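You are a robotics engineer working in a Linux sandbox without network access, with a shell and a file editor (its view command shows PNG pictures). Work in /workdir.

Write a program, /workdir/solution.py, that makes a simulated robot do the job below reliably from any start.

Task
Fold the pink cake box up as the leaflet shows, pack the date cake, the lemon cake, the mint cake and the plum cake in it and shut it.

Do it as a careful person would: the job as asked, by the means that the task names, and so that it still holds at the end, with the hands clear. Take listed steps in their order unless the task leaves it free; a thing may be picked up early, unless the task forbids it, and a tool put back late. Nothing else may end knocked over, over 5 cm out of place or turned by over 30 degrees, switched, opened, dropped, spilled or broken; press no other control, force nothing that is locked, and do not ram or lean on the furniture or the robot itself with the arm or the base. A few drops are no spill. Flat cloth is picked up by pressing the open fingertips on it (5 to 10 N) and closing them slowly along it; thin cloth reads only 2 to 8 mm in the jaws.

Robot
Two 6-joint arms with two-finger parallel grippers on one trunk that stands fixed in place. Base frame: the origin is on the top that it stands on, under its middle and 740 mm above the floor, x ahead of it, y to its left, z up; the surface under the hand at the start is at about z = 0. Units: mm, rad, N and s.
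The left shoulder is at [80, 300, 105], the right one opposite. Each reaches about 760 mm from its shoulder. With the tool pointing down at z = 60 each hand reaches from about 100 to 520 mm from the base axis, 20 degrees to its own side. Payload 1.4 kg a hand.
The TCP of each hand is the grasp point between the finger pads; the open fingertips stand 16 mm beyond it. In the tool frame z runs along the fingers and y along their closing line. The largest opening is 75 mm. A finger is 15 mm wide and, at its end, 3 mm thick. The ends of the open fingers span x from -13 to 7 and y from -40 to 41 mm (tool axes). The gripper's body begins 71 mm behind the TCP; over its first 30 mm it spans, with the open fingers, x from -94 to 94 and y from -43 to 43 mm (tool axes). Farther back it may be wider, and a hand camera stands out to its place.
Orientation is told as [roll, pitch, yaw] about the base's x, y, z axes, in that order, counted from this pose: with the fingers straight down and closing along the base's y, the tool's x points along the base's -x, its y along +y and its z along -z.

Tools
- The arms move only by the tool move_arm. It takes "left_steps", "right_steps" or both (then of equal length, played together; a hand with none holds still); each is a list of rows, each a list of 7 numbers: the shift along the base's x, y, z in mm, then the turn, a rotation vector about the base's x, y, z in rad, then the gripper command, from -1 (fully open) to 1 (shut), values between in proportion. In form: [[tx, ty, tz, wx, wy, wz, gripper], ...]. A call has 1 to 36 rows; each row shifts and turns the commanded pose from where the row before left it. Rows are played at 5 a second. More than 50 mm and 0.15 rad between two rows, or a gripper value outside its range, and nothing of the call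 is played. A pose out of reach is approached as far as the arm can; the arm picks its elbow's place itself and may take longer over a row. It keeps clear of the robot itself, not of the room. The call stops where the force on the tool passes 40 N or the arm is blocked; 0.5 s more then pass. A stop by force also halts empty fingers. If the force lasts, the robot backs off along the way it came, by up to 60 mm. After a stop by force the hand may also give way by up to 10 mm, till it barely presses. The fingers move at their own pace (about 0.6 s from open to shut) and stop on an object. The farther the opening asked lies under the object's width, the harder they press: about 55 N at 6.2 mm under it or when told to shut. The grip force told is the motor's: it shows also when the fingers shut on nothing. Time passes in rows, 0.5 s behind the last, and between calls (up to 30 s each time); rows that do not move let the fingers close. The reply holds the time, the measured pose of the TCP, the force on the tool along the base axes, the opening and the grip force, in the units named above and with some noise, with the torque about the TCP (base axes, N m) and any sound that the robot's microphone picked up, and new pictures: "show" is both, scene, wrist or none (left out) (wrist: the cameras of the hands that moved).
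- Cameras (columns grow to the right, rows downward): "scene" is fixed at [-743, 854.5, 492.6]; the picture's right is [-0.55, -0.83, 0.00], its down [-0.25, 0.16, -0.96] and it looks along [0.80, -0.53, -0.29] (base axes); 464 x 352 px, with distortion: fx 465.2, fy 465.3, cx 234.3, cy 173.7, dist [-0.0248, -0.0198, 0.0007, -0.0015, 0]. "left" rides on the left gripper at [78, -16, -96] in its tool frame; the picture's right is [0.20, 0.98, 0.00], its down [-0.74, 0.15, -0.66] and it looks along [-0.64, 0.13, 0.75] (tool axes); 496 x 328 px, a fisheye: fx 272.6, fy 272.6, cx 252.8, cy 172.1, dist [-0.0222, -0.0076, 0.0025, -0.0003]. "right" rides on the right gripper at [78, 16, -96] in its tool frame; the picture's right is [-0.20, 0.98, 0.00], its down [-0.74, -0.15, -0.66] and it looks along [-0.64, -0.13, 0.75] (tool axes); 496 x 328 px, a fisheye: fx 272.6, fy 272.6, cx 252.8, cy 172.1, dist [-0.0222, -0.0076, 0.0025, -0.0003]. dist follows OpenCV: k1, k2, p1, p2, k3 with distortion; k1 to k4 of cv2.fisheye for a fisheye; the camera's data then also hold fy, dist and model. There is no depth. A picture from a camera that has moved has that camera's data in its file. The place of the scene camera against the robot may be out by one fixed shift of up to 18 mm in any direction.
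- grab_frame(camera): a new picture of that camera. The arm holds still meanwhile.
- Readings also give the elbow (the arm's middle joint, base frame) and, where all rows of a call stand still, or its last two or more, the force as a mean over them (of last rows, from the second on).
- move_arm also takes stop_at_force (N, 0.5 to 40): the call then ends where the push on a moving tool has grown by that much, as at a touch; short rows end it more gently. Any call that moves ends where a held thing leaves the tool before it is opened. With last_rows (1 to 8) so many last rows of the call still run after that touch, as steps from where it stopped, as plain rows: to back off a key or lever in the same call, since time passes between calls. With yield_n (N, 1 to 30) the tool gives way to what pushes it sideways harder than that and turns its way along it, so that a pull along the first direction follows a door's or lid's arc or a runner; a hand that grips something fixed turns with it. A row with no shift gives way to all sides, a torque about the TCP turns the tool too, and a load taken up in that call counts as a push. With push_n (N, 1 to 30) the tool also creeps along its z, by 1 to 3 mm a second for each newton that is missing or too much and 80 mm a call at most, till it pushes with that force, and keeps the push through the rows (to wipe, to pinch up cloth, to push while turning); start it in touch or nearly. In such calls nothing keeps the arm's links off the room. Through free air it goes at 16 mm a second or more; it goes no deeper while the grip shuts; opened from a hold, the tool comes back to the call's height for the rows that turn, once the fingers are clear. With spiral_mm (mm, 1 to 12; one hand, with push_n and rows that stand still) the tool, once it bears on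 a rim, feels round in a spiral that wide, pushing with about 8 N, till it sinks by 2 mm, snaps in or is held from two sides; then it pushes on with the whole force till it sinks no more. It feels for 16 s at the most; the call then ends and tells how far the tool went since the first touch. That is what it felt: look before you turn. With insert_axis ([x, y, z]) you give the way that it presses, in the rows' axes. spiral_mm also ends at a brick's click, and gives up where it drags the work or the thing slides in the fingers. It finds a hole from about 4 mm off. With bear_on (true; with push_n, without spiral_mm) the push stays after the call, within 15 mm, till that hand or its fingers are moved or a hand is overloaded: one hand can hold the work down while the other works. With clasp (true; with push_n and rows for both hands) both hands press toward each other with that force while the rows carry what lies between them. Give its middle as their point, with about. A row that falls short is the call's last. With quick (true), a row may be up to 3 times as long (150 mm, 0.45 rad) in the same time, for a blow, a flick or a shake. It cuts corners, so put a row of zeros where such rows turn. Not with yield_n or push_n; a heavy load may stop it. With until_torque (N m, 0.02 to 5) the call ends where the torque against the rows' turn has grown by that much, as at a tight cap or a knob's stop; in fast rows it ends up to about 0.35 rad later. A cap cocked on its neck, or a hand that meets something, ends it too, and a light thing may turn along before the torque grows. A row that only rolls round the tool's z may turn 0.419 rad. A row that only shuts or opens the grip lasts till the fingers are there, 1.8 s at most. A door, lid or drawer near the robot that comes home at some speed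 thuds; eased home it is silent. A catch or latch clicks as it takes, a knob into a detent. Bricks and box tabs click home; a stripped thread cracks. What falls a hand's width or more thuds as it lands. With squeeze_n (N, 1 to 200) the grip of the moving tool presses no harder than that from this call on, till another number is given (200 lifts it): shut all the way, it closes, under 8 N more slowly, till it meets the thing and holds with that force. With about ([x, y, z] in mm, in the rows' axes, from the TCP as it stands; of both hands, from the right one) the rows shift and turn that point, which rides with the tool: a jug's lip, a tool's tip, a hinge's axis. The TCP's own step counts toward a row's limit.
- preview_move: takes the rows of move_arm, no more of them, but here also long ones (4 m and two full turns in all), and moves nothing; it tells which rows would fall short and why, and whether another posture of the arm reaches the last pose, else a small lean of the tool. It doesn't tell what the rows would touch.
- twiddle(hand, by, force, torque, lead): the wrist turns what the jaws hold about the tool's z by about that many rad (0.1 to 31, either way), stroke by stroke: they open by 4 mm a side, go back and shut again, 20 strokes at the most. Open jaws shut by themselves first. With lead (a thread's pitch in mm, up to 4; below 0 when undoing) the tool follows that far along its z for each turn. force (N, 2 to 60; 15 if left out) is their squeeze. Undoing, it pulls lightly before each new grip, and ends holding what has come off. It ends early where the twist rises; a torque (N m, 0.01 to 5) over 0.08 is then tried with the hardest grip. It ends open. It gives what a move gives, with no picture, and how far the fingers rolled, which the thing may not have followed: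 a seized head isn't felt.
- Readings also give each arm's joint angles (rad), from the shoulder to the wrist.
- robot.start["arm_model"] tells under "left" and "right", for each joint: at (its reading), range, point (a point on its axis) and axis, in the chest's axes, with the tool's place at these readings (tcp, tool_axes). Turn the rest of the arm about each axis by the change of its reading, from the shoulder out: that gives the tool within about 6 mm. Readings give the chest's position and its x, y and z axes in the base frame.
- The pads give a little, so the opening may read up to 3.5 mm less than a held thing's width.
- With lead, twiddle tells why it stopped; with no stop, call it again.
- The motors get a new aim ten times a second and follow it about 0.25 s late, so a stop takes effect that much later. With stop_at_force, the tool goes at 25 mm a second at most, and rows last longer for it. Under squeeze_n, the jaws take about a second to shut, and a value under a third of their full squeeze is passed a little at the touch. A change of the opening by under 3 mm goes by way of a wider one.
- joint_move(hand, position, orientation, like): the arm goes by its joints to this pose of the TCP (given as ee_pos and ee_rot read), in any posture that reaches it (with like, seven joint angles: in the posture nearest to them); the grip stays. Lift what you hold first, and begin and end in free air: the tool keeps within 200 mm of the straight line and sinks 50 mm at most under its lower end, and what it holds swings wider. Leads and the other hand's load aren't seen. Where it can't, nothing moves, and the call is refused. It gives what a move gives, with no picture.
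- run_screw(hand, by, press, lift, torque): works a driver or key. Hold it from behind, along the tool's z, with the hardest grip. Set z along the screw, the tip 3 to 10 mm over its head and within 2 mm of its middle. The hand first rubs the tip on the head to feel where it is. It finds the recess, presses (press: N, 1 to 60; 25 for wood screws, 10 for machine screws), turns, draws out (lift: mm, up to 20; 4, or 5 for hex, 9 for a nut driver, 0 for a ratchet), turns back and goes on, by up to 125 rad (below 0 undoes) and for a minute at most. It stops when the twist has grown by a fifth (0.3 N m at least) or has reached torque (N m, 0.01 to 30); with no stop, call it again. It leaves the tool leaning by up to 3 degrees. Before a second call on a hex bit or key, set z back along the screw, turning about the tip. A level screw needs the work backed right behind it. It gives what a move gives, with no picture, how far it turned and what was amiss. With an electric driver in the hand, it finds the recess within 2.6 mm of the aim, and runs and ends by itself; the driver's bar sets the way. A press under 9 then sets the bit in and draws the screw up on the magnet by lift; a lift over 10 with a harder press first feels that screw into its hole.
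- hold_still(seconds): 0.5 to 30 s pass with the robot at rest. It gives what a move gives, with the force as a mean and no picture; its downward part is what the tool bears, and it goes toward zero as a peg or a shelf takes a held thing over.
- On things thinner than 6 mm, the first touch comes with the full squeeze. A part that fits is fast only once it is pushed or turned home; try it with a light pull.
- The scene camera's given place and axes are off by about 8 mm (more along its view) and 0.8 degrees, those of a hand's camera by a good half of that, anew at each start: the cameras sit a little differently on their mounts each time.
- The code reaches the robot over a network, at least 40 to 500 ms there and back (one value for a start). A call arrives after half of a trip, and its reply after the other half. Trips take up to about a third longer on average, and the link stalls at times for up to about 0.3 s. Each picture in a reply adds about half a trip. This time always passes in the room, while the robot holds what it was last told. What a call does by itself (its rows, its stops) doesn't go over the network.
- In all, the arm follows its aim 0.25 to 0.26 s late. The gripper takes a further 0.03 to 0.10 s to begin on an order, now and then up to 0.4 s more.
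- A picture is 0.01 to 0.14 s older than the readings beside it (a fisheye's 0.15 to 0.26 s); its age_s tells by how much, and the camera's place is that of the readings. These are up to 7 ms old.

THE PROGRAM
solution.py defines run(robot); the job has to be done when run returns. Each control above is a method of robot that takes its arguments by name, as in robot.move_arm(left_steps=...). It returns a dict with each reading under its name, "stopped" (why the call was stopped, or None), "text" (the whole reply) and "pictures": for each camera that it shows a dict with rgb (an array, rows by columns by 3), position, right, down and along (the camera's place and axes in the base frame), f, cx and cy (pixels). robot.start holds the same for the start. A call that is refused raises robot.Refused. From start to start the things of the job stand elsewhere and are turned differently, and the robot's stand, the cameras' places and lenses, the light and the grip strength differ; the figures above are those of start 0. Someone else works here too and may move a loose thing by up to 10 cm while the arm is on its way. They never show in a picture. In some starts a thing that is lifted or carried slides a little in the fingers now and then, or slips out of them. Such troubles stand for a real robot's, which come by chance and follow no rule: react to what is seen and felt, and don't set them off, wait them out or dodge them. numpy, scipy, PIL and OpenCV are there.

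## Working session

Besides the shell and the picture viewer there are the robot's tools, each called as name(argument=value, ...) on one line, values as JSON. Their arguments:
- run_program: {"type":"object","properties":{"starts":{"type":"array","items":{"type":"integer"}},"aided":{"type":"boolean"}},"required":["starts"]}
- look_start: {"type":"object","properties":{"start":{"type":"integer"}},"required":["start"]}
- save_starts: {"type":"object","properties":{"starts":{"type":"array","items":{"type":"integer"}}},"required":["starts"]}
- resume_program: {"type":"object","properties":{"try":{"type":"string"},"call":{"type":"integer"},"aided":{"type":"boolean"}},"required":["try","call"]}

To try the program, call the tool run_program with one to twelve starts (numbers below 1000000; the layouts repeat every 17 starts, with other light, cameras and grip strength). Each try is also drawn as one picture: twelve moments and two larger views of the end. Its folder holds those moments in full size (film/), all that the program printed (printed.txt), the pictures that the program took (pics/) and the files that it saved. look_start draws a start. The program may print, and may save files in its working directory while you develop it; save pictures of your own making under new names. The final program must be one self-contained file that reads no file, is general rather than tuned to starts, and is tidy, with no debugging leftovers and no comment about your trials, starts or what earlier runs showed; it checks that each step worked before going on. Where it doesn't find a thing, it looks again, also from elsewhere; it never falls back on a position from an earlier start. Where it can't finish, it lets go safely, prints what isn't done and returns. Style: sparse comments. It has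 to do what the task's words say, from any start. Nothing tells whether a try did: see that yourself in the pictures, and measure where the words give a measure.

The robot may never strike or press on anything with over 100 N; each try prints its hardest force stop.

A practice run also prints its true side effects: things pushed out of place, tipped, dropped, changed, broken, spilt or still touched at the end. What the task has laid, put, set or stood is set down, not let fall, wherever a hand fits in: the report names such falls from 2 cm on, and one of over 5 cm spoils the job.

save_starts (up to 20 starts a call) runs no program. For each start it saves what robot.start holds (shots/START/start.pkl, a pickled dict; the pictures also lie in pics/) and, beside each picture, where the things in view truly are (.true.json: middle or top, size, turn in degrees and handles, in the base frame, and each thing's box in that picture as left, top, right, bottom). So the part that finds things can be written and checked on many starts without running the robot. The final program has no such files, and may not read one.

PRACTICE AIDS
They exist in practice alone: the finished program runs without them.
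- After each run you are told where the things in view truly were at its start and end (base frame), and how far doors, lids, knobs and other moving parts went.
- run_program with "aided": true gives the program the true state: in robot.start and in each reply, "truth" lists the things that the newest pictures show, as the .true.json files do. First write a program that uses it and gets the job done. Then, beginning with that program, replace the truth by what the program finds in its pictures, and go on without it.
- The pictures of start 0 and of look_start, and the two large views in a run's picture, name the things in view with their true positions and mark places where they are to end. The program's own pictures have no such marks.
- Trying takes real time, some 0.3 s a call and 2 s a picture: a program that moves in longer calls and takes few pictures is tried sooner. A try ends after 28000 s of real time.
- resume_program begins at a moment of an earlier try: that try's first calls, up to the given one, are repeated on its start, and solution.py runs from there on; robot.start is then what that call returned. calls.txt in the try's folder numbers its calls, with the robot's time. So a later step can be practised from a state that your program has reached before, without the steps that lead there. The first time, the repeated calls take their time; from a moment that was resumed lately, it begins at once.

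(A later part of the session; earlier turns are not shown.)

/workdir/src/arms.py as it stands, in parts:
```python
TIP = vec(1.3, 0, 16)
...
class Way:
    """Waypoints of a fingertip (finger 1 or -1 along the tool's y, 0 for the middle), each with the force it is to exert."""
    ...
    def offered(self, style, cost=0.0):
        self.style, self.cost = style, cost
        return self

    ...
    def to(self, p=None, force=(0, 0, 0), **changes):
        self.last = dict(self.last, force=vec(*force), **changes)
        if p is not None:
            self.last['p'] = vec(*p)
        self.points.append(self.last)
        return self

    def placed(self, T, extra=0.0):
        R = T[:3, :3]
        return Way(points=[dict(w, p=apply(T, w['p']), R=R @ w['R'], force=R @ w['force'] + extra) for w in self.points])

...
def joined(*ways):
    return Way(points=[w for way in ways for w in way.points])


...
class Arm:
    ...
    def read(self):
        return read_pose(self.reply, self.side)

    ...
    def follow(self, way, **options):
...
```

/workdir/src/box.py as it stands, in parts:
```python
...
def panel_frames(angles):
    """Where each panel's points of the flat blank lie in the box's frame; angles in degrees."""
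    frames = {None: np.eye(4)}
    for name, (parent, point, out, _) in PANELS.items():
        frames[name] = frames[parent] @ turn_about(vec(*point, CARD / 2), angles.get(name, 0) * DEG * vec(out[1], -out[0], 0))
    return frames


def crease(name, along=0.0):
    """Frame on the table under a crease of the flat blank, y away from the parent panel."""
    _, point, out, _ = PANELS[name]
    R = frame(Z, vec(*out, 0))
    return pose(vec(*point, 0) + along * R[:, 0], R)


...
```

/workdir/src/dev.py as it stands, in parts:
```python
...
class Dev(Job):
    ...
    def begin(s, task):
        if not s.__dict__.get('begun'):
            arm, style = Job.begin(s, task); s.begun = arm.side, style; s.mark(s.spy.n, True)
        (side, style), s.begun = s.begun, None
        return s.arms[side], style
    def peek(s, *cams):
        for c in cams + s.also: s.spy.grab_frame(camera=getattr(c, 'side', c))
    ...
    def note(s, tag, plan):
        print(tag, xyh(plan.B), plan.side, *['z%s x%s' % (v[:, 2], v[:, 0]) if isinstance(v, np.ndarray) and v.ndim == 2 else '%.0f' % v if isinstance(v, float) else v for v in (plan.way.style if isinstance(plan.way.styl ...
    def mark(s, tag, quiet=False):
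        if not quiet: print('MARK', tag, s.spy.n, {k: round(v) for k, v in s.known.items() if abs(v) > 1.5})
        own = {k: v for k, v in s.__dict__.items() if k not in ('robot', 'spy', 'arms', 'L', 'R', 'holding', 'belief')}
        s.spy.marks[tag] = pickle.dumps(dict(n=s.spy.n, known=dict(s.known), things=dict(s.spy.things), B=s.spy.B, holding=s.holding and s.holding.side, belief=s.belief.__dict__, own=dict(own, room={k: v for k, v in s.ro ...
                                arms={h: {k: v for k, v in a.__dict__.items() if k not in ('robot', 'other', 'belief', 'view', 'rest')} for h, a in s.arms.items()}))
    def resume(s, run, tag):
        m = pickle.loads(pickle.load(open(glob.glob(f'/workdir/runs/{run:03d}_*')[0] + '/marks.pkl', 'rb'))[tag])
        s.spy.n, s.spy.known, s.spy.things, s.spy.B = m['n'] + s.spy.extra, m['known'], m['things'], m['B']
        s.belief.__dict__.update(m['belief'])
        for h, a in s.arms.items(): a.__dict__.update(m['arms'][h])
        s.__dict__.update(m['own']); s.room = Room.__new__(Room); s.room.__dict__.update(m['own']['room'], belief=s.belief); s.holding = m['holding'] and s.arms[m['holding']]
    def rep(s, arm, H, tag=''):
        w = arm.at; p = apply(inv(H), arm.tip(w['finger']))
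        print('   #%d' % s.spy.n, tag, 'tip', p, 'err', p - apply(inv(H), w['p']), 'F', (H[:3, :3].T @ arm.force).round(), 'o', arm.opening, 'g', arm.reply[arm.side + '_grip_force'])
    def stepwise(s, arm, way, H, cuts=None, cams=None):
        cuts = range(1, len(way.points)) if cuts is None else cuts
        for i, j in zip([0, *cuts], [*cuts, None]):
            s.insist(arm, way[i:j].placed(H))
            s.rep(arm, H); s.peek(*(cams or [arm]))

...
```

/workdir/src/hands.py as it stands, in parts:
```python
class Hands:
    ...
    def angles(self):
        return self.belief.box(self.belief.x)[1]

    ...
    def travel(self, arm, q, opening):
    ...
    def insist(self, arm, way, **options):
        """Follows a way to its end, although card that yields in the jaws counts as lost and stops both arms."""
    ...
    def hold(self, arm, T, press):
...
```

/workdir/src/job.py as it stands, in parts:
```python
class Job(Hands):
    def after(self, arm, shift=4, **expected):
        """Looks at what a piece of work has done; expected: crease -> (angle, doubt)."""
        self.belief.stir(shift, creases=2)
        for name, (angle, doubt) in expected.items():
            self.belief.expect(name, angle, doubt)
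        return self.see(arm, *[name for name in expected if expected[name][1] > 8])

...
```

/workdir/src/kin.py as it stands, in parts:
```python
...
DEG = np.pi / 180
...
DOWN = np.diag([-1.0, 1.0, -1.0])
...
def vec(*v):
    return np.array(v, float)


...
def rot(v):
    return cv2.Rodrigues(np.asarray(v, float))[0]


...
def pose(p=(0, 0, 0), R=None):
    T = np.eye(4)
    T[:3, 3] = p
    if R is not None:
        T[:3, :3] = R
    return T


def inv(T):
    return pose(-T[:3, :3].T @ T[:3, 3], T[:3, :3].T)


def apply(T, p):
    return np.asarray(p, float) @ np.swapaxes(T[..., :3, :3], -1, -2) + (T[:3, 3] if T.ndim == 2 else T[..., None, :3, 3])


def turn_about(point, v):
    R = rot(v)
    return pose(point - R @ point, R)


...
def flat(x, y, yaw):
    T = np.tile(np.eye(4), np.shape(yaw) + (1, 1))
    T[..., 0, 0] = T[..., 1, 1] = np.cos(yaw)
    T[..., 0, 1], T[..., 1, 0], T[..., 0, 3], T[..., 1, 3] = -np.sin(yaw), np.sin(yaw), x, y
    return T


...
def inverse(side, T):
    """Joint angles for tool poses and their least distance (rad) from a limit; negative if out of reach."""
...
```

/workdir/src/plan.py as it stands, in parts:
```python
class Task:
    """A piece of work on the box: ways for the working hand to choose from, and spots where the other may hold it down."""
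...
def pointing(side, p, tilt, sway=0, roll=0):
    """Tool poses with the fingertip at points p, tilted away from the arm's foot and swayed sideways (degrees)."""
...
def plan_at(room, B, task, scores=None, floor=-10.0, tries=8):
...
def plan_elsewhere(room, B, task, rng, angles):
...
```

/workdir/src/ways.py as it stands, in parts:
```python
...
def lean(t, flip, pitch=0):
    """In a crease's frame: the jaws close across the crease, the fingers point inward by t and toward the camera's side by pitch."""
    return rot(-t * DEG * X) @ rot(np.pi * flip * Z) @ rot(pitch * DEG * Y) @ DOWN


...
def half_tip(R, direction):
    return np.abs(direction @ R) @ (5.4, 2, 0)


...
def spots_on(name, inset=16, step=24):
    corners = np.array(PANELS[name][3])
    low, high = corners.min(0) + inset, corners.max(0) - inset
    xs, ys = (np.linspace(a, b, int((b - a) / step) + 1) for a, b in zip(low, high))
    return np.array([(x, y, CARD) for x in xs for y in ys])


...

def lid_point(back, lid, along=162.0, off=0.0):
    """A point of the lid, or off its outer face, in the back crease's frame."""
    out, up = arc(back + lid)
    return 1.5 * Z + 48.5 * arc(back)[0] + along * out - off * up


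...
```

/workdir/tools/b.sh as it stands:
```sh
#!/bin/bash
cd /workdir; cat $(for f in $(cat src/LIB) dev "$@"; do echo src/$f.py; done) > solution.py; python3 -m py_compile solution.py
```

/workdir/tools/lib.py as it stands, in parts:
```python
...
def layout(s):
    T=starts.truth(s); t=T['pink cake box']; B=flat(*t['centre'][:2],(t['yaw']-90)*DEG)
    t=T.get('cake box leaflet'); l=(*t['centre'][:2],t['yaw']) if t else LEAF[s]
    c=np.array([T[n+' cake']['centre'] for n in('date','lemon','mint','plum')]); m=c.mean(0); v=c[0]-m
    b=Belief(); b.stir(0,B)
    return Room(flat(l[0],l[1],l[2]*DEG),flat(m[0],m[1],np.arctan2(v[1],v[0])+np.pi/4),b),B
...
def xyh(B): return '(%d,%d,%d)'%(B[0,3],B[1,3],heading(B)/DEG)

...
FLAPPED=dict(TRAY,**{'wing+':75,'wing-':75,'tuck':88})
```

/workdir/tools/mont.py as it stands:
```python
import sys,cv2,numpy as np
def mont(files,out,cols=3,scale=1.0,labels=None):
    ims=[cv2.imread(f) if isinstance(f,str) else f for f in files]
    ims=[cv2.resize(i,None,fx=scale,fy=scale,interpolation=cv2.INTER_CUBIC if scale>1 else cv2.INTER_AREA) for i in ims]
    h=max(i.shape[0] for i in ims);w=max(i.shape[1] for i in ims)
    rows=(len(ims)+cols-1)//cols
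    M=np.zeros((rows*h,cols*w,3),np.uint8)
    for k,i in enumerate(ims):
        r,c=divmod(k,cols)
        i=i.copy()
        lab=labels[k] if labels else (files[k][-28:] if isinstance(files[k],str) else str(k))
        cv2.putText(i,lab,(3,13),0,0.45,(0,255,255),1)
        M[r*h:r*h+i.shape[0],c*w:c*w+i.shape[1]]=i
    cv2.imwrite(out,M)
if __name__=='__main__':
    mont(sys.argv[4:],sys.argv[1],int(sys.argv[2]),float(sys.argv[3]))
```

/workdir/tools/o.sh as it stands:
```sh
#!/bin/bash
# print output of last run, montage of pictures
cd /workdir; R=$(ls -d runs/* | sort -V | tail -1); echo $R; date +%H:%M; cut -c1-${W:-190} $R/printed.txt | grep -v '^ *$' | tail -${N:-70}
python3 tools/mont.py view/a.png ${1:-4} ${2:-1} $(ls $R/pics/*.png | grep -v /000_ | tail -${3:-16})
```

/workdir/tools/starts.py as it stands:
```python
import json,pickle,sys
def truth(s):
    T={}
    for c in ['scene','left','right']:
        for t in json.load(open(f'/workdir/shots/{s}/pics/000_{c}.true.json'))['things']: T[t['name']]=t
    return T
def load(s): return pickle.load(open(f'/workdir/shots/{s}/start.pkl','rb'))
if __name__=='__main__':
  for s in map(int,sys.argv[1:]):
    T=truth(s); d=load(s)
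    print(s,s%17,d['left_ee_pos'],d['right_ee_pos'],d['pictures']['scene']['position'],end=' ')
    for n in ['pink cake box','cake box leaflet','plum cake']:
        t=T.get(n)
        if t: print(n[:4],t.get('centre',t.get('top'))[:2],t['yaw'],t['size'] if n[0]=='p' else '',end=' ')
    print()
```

```bash
cd /workdir && cat tools/ed.py && python3 - <<'EOF'
s=open('src/ways.py').read()
i=s.index('def lid_point(')
s=s[:i]+'''def wall_grip(name, along, t, flip, pitch):
    """The fingertips' pose when the jaws hold a raised wall from above."""
    return crease(name, along) @ pose((0, -4 * (name == 'front'), 25), lean(t, flip, pitch))


def tilt_way(grip, top):
    """The jaws take a wall and tilt the tray about the back wall's crease, which breaks it; then they set the tray down."""
    def turn(way, first, last):
        for a in np.linspace(first, last, 7):
            T = turn_about(vec(-86.5, 0, 1.5), -a * DEG * Y) @ grip
            way.to(T[:3, 3], R=rot(-min(a / 4, 3) * DEG * Y) @ T[:3, :3], speed=12)
        return way

    tip = grip[:3, 3]
    there = turn(Way(grip[:3, :3], 50).to(tip + 55 * Z).to(tip, speed=12).to(opening=12).to(shut=True).to().to().to(), 0, top)
    return there, turn(there[-1:], top, 0).to().to(opening=50, shut=False).to().to(tip + 55 * Z, speed=20)


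def tilt_task(angles):
    places = ('front', 0), ('side+', -35), ('side-', 35)
    styles = [(wall_grip(*place, 0, flip, pitch), top) for place, flip, pitch, top in product(places, (0, 1), (0, 20, -20), (62, 50))]
    ways = [joined(*tilt_way(*style)).offered(style, (62 - style[1]) / 3) for style in styles]
    return Task(ways, [angles])


def push_way(angles, last, bearing, tilts, roll):
    """The shut fingers reach behind the lid and push the back wall upright, then the lid over, till both angles add up to last."""
    def behind(total, share):
        F = panel_frames({'back': min(total - angles['lid'], 90), 'lid': max(total - 90, angles['lid'])})['lid']
        R = rot(bearing * DEG * Z) @ rot(-np.interp(total, (45, 170), tilts) * DEG * Y) @ rot(roll * DEG * Z) @ DOWN
        p = apply(F, vec(-268, -45 * np.sin(bearing * DEG), 0))
        sunk = half_tip(R, F[:3, 2]) + 35 * max(0.1 - R[:, 2] @ F[:3, 2], 0)
        return dict(p=p - sunk * F[:3, 2], R=R, force=share * F[:3, 2], speed=15)

    now = angles['back'] + angles['lid']
    first = behind(now - 6, 0)
    there, back = Way(first['R']).to(first['p'] - 60 * first['R'][:, 2]).to(**first), Way()
    for total in np.linspace(now, last, int((last - now) / 10) + 2)[1:]:
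        there.to(**behind(total, min((total - now) / 60, 1.3)))
    for total in np.linspace(last, last / 2 - 15, 7)[1:]:
        back.to(**behind(total, 0))
    return there, back.to(back.last['p'] - 40 * back.last['R'][:, 2])


PUSHES = list(product((0, 30, -30, 55, -55, 80, -80), ((70, 45), (65, 20), (40, 15)), (0, 90, -90)))


def raise_task(angles):
    ways = [joined(*push_way(angles, 125, *style)).offered(style, abs(style[0]) / 25) for style in PUSHES]
    spots = spots_on('base', 30, 22)
    return Task(ways, [angles, dict(angles, back=60), dict(angles, back=90), dict(angles, back=90, lid=35)], spots[spots[:, 0] < 50], -12 * Z)


def shut_task(angles):
    ways = [push_way(angles, 180, *style)[0].to(force=-8 * Z).offered(style, abs(style[0]) / 25) for style in PUSHES]
    return Task(ways, [angles, dict(angles, back=90)])
'''
open('src/ways.py','w').write(s)
EOF
cat > /tmp/a.py <<'EOF'
exec(open('/workdir/tools/lib.py').read())
room,B=layout(1); B=flat(379,193,50*DEG); rng=np.random.default_rng(0)
def show(p):
    if p.way is None: return 'none'
    return xyh(p.B),p.side,[v[:3,3].round() if isinstance(v,np.ndarray) else v for v in p.way.style],round(p.score),None if p.hold is None else (apply(inv(p.B)@p.hold,TIP).round(),p.hold[:3,2])
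for mk,a in (tilt_task,FLAPPED),(raise_task,dict(FLAPPED,back=22)),(shut_task,dict(FLAPPED,back=45,lid=15)):
    task=mk(a); t=time.time()
    p=plan_at(room,B,task); print(show(p))
    p=plan_elsewhere(room,B,task,rng,a); print('  ',show(p),time.time()-t)
EOF
python3 /tmp/a.py
```

```text
def sub(f,*pairs):
    p='/workdir/src/'+f+'.py'; s=open(p).read()
    for a,b in zip(pairs[::2],pairs[1::2]):
        assert s.count(a)==1,(f,s.count(a),a[:80])
        s=s.replace(a,b)
    open(p,'w').write(s)
def cut(f,a,b,new):
    """replace from a up to (not including) b; b None: to the end"""
    p='/workdir/src/'+f+'.py'; s=open(p).read()
    assert s.count(a)==1,(f,s.count(a),a)
    i=s.index(a); j=len(s) if b is None else s.index(b,i+1)
    open(p,'w').write(s[:i]+new+s[j:])
def add(f,new): open('/workdir/src/'+f+'.py','a').write(new)
('(379,193,50)', 'left', [array([82.,  0., 25.]), 62], 25, None)
   ('(378,189,50)', 'left', [array([82.,  0., 25.]), 62], 25, None) 0.8175592422485352
('(379,193,50)', 'right', [30, (70, 45), -90], 11, (array([34., 26.,  3.]), array([ 0.16, -0.38, -0.91])))
   ('(381,202,50)', 'right', [30, (70, 45), -90], 11, (array([34., 26.,  3.]), array([ 0.17, -0.38, -0.91]))) 171.20941853523254
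('(379,193,50)', 'left', [-55, (40, 15), 0], 23, None)
   ('(375,196,49)', 'left', [-55, (40, 15), 0], 23, None) 1.5675480365753174
```

```bash
cd /workdir && cat > src/t1.py <<'EOF'

def main(d):
    d.resume(98, 'tuck')
    arm, style = d.begin(tilt_task(d.angles))
    there, back = tilt_way(*style)
    B = d.B
    d.insist(arm, there.placed(B), squeeze_n=200)
    d.rep(arm, B)
    d.robot.hold_still(seconds=8)
    d.peek('scene')
    d.insist(arm, back.placed(B))
    d.peek('scene')
    d.after(arm, 10, back=(25, 12), lid=(0, 5))
    d.mark('tilt')
    arm, style = d.begin(raise_task(d.angles))
    there, back = push_way(d.angles, 125, *style)
    B = d.B
    d.stepwise(arm, there, B, [2, 6, 10], ['scene'])
    d.robot.hold_still(seconds=8)
    d.peek(arm)
    arm.follow(back.placed(B))
    d.peek('scene')
    d.after(arm, 10, back=(45, 12), lid=(12, 12))
    d.mark('back')
EOF
sed -i "s/'z%s x%s' % (v\[:, 2\], v\[:, 0\])/'z%s x%s' % (v[:3, 2], v[:3, 0])/" src/dev.py; tools/b.sh t1
```

```text
(no output)
```

resume_program(try="098_start1", call=293, aided=true)

```text
start 1: the program ran to its end; ended at 957 s after 29 calls; force stops 0; side effects: cake box is still touched; picture: runs/100_start1/film.png
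truly, at the start (base frame, mm): pink cake box middle [316.0, 192.0, 2.0], turned 103.0 degrees; date cake middle [674.0, 112.0, 20.0], turned 104.0 degrees; pink cake box inside top [314.0, 192.0, 3.0], turned 103.0 degrees; lemon cake middle [659.0, 201.0, 20.0], turned 100.0 degrees; mint cake middle [570.0, 185.0, 20.0], turned 104.0 degrees; plum cake middle [585.0, 97.0, 20.0], turned 92.0 degrees; pink cake box right front ear middle [402.0, 320.0, 2.0], turned to -0.0 degrees (shut 90.0, open 0.0); pink cake box front wall middle [424.0, 217.0, 2.0], turned to -0.0 degrees (shut 90.0, open 0.0); pink cake box wall top middle [451.0, 223.0, 2.0], turned to -0.0 degrees (shut 90.0, open 0.0); pink cake box inner wall middle [477.0, 230.0, 2.0], turned to 0.0 degrees (shut 90.0, open 0.0); pink cake box right side middle [292.0, 295.0, 2.0], turned to 0.0 degrees (shut 90.0, open 0.0); pink cake box left front ear middle [449.0, 115.0, 2.0], turned to -0.0 degrees (shut 90.0, open 0.0); pink cake box right back ear middle [185.0, 270.0, 2.0], turned to 0.0 degrees (shut 90.0, open 0.0); pink cake box left side middle [340.0, 89.0, 2.0], turned to 0.0 degrees (shut 90.0, open 0.0); cake box leaflet middle [601.0, -169.0, 133.0], turned 166.0 degrees; pink cake box back wall middle [208.0, 167.0, 2.0], turned to -0.0 degrees (shut 90.0, open 0.0)
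truly, at the end (base frame, mm): pink cake box middle [381.0, 206.0, 2.0], turned 140.0 degrees; date cake middle [674.0, 112.0, 20.0], turned 104.0 degrees; pink cake box inside top [380.0, 204.0, 3.0], turned 140.0 degrees; lemon cake middle [659.0, 201.0, 20.0], turned 100.0 degrees; mint cake middle [570.0, 185.0, 20.0], turned 104.0 degrees; plum cake middle [585.0, 97.0, 20.0], turned 92.0 degrees; pink cake box right front ear middle [394.0, 303.0, 26.0], turned to 89.6 degrees (shut 90.0, open 0.0); pink cake box inner wall middle [432.0, 267.0, 26.0], turned to 92.3 degrees (shut 90.0, open 0.0); pink cake box front wall middle [436.0, 272.0, 26.0], turned to 89.4 degrees (shut 90.0, open 0.0); pink cake box right side middle [318.0, 258.0, 26.0], turned to 89.0 degrees (shut 90.0, open 0.0); pink cake box wall top middle [434.0, 270.0, 50.0], turned to 86.8 degrees (shut 90.0, open 0.0); pink cake box lid flap middle [265.0, 66.0, 188.0], turned to 89.4 degrees (shut 90.0, open 0.0); pink cake box lid middle [279.0, 83.0, 107.0], turned to 17.0 degrees (shut 90.0, open 0.0); pink cake box left lid wing middle [351.0, 42.0, 119.0], turned to 77.6 degrees (shut 90.0, open 0.0); pink cake box right back ear middle [287.0, 178.0, 26.0], turned to 94.3 degrees (shut 90.0, open 0.0); pink cake box left side middle [444.0, 153.0, 26.0], turned to 89.1 degrees (shut 90.0, open 0.0)
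truly, parts that move: pink cake box right front ear turns from 90 (shut) to 0 (open) degrees: -0 at the start, -0 to 90 on the way, 89.6 at the end; pink cake box front wall turns from 90 (shut) to 0 (open) degrees: -0 at the start, -0 to 90.5 on the way, 89.4 at the end; pink cake box wall top turns from 90 (shut) to 0 (open) degrees: -0 at the start, -0 to 88.1 on the way, 86.8 at the end; pink cake box inner wall turns from 90 (shut) to 0 (open) degrees: 0 at the start, 0 to 92.5 on the way, 92.3 at the end; pink cake box right side turns from 90 (shut) to 0 (open) degrees: 0 at the start, 0 to 89.1 on the way, 89 at the end; pink cake box left front ear turns from 90 (shut) to 0 (open) degrees: -0 at the start, -0 to -0 on the way, -0 at the end; pink cake box right back ear turns from 90 (shut) to 0 (open) degrees: 0 at the start, 0 to 95 on the way, 94.3 at the end; pink cake box left side turns from 90 (shut) to 0 (open) degrees: 0 at the start, 0 to 89.1 on the way, 89.1 at the end
```

```bash
cd /workdir && N=40 W=220 tools/o.sh 3 0.8 12
```

```text
runs/100_start1
04:22
plan (376,193,50) left z[ 0.  -0.3 -0.9] x[ 0.   0.9 -0.3] 62 25 
   #296 see l 0.73 h0.4 (379,193,50) d(-1,3,-0.2)
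   #297  tip [-32.7  -2.5 162.8] err [-4.8 -2.5  1.1] F [-2. -0. -1.] o 8.8 g 60.0
   #299 truth box (349,152,49) tilt 63, front:90
   #301 truth box (380,193,50), top:87, front:89, lid:-1
   #302 see l 0.71 h0.4 (380,193,50) d(-1,4,-0.6) back -0(+25~2)?
MARK tilt 302 {'fear+': 90, 'front': 89, 'top': 87, 'inner': 92, 'side+': 89, 'fear-': 90, 'bear+': 95, 'side-': 89, 'bear-': 87, 'wing+': 68, 'wing-': 78, 'tuck': 90}
slide (380,207,50) left None 25 
   #305 see l 0.85 h0.3 (381,206,50) d(-3,1,0.0)
plan (379,205,50) right 30 (70, 45) -90 11 hold [33.9 25.7  3. ] [ 0.2 -0.4 -0.9]
   #309 see r 0.71 h0.9 (381,206,50) d(-1,1,0.5)
   #310  tip [-264.2  -22.8   41.7] err [-0.8 -0.3 -1.2] F [ 2.  1. -1.] o 0.0 g 44.6
   #312  tip [-180.9  -24.   153.3] err [ 0.5 -1.5 -2.9] F [3. 0. 1.] o 0.0 g 44.5
   #313 truth lid:6
   #314  tip [-74.2 -23.2 178.8] err [ 1.  -0.7 -3.8] F [ 4. -1.  2.] o 0.0 g 44.1
   #315 truth lid:8
   #316  tip [-14.3 -23.3 155.8] err [-1.  -0.8 -5.3] F [ 3.  0. -0.] o 0.0 g 44.1
   #317 truth lid:35
   #321 truth lid:17
   #322 see r 0.77 h0.9 (381,206,50) d(-3,-1,0.4) back -0(+51~3)? lid 17(-7~4)
MARK back 322 {'fear+': 90, 'front': 89, 'top': 87, 'inner': 92, 'side+': 89, 'fear-': 90, 'bear+': 94, 'side-': 89, 'bear-': 87, 'lid': 17, 'wing+': 68, 'wing-': 78, 'tuck': 89}
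```

View /workdir/view/a.png

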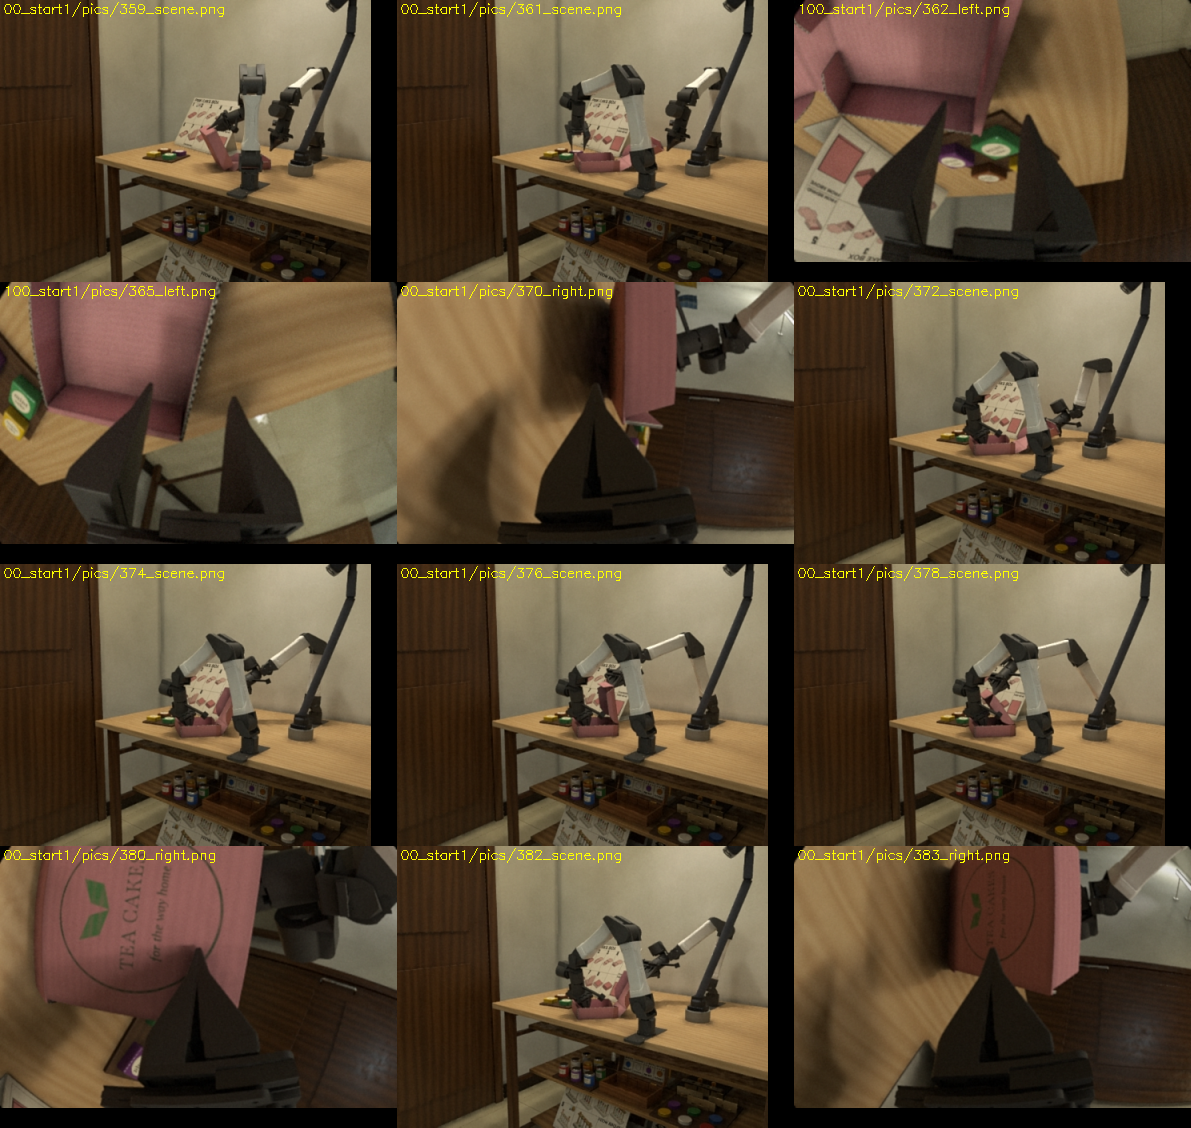

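```bash
cd /workdir && cat > src/t1.py <<'EOF'

def main(d):
    d.resume(100, 'back')
    arm, style = d.begin(shut_task(d.angles))
    B = d.B
    o = arm.other
    T = pointing(o.side, vec(330, -20, 60), 60, 0, 0)
    d.travel(o, inverse(o.side, T)[0], 75)
    there, back = push_way(d.angles, 180, *style)
    n = len(there.points)
    d.stepwise(arm, there.to(force=-5 * Z), B, [2, 6, n - 5, n - 4, n - 3, n - 2, n - 1, n], [o])
    d.mark('down')
    d.peek(arm)
    arm.follow(there[-1:].to().to(there.last['p'] + 100 * Z).placed(B))
    d.peek(arm, o)
EOF
tools/b.sh t1
```

```text
(no output)
```

resume_program(try="100_start1", call=322, aided=true)

```text
start 1: the program ran to its end; ended at 992 s after 26 calls; force stops 0; side effects: none; picture: runs/101_start1/film.png
truly, at the start (base frame, mm): pink cake box middle [316.0, 192.0, 2.0], turned 103.0 degrees; date cake middle [674.0, 112.0, 20.0], turned 104.0 degrees; pink cake box inside top [314.0, 192.0, 3.0], turned 103.0 degrees; lemon cake middle [659.0, 201.0, 20.0], turned 100.0 degrees; mint cake middle [570.0, 185.0, 20.0], turned 104.0 degrees; plum cake middle [585.0, 97.0, 20.0], turned 92.0 degrees; pink cake box right front ear middle [402.0, 320.0, 2.0], turned to -0.0 degrees (shut 90.0, open 0.0); pink cake box front wall middle [424.0, 217.0, 2.0], turned to -0.0 degrees (shut 90.0, open 0.0); pink cake box wall top middle [451.0, 223.0, 2.0], turned to -0.0 degrees (shut 90.0, open 0.0); pink cake box inner wall middle [477.0, 230.0, 2.0], turned to 0.0 degrees (shut 90.0, open 0.0); pink cake box right side middle [292.0, 295.0, 2.0], turned to 0.0 degrees (shut 90.0, open 0.0); pink cake box left front ear middle [449.0, 115.0, 2.0], turned to -0.0 degrees (shut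 90.0, open 0.0); pink cake box right back ear middle [185.0, 270.0, 2.0], turned to 0.0 degrees (shut 90.0, open 0.0); pink cake box left side middle [340.0, 89.0, 2.0], turned to 0.0 degrees (shut 90.0, open 0.0); cake box leaflet middle [601.0, -169.0, 133.0], turned 166.0 degrees; pink cake box back wall middle [208.0, 167.0, 2.0], turned to -0.0 degrees (shut 90.0, open 0.0)
truly, at the end (base frame, mm): pink cake box middle [594.0, 344.0, 2.0], turned 112.0 degrees; date cake middle [674.0, 112.0, 20.0], turned 104.0 degrees; lemon cake middle [659.0, 201.0, 20.0], turned 100.0 degrees; mint cake middle [570.0, 185.0, 20.0], turned 104.0 degrees; plum cake middle [585.0, 97.0, 20.0], turned 92.0 degrees; pink cake box lid flap middle [436.0, 280.0, 192.0], turned to 89.3 degrees (shut 90.0, open 0.0); pink cake box lid middle [451.0, 286.0, 110.0], turned to 20.0 degrees (shut 90.0, open 0.0); pink cake box right lid wing middle [432.0, 370.0, 120.0], turned to 66.5 degrees (shut 90.0, open 0.0); pink cake box left lid wing middle [495.0, 216.0, 120.0], turned to 76.7 degrees (shut 90.0, open 0.0); pink cake box back wall middle [498.0, 305.0, 19.0], turned to 45.4 degrees (shut 90.0, open 0.0); pink cake box right back ear middle [498.0, 364.0, 26.0], turned to 94.3 degrees (shut 90.0, open 0.0); pink cake box left back ear middle [536.0, 261.0, 26.0], turned to 87.6 degrees (shut 90.0, open 0.0); pink cake box right side middle [563.0, 420.0, 26.0], turned to 89.0 degrees (shut 90.0, open 0.0); pink cake box left side middle [624.0, 268.0, 26.0], turned to 88.9 degrees (shut 90.0, open 0.0); cake box leaflet middle [601.0, -169.0, 133.0], turned 166.0 degrees; cake board middle [622.0, 149.0, 5.0], turned 100.0 degrees
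truly, parts that move: pink cake box right front ear turns from 90 (shut) to 0 (open) degrees: -0 at the start, -0 to -0 on the way, -0 at the end; pink cake box front wall turns from 90 (shut) to 0 (open) degrees: -0 at the start, -0 to 90.5 on the way, 89.4 at the end; pink cake box wall top turns from 90 (shut) to 0 (open) degrees: -0 at the start, -0 to 88.1 on the way, 86.8 at the end; pink cake box inner wall turns from 90 (shut) to 0 (open) degrees: 0 at the start, 0 to 92.3 on the way, 92.3 at the end; pink cake box right side turns from 90 (shut) to 0 (open) degrees: 0 at the start, 0 to 89.1 on the way, 89 at the end; pink cake box left front ear turns from 90 (shut) to 0 (open) degrees: -0 at the start, -0 to -0 on the way, -0 at the end; pink cake box right back ear turns from 90 (shut) to 0 (open) degrees: 0 at the start, 0 to 95 on the way, 94.3 at the end; pink cake box left side turns from 90 (shut) to 0 (open) degrees: 0 at the start, 0 to 89.1 on the way, 88.9 at the end
```

```bash
cd /workdir && N=40 W=220 tools/o.sh 3 0.8 12
```

```text
runs/101_start1
04:27
plan (380,203,50) left -55 (40, 15) 0 23 
   #325 see l 0.74 h0.3 (381,206,50) d(-2,0,-0.5)
   #327  tip [-209.2   37.3  136.6] err [1.  0.4 1.5] F [ 0. -0. -2.] o 0.0 g 46.0
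   #329  tip [-66.4  37.  180.1] err [ 1.9  0.1 -1.3] F [ 1. -1.  1.] o 0.0 g 46.2
   #330 truth box (401,221,48), lid:24, back:72
   #331  tip [  1.4  36.9 153.3] err [3.7 0.  0.3] F [ 1. -1. -0.] o 0.0 g 46.1
   #332 truth box (428,248,42), lid:26, back:82
   #333  tip [ 18.3  35.8 139. ] err [ 3.9 -1.1  2.4] F [ 1. -0. -1.] o 0.0 g 46.4
   #334 truth box (437,256,40), back:84
   #335  tip [ 28.9  38.1 115.1] err [ 0.9  1.2 -2.6] F [ 1. -1. -0.] o 0.0 g 46.1
   #336 truth box (443,261,38), lid:29, back:88
   #337  tip [38.  37.4 98.2] err [0.1 0.5 1. ] F [ 0. -1. -3.] o 0.0 g 46.2
   #338 truth box (448,266,37), lid:33, back:90
   #339  tip [39.4 36.4 86.4] err [-4.7 -0.4 11.1] F [ 2. -1. -7.] o 0.0 g 46.0
   #340 truth box (449,266,37), lid:42
   #341  tip [33.  36.  79.9] err [-13.5  -0.9  27. ] F [  5.  -2. -18.] o 0.0 g 45.9
   #342 truth bear-:93
   #343  tip [31.1 35.3 77.8] err [-15.4  -1.6  24.9] F [  5.  -3. -19.] o 0.0 g 45.9
MARK down 344 {'fear+': 90, 'front': 89, 'top': 87, 'inner': 92, 'side+': 89, 'fear-': 90, 'bear+': 94, 'side-': 89, 'back': 91, 'bear-': 93, 'lid': 42, 'wing+': 67, 'wing-': 77, 'tuck': 89}
   #347 truth box (594,344,22), lid:20, back:45, bear-:88
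```

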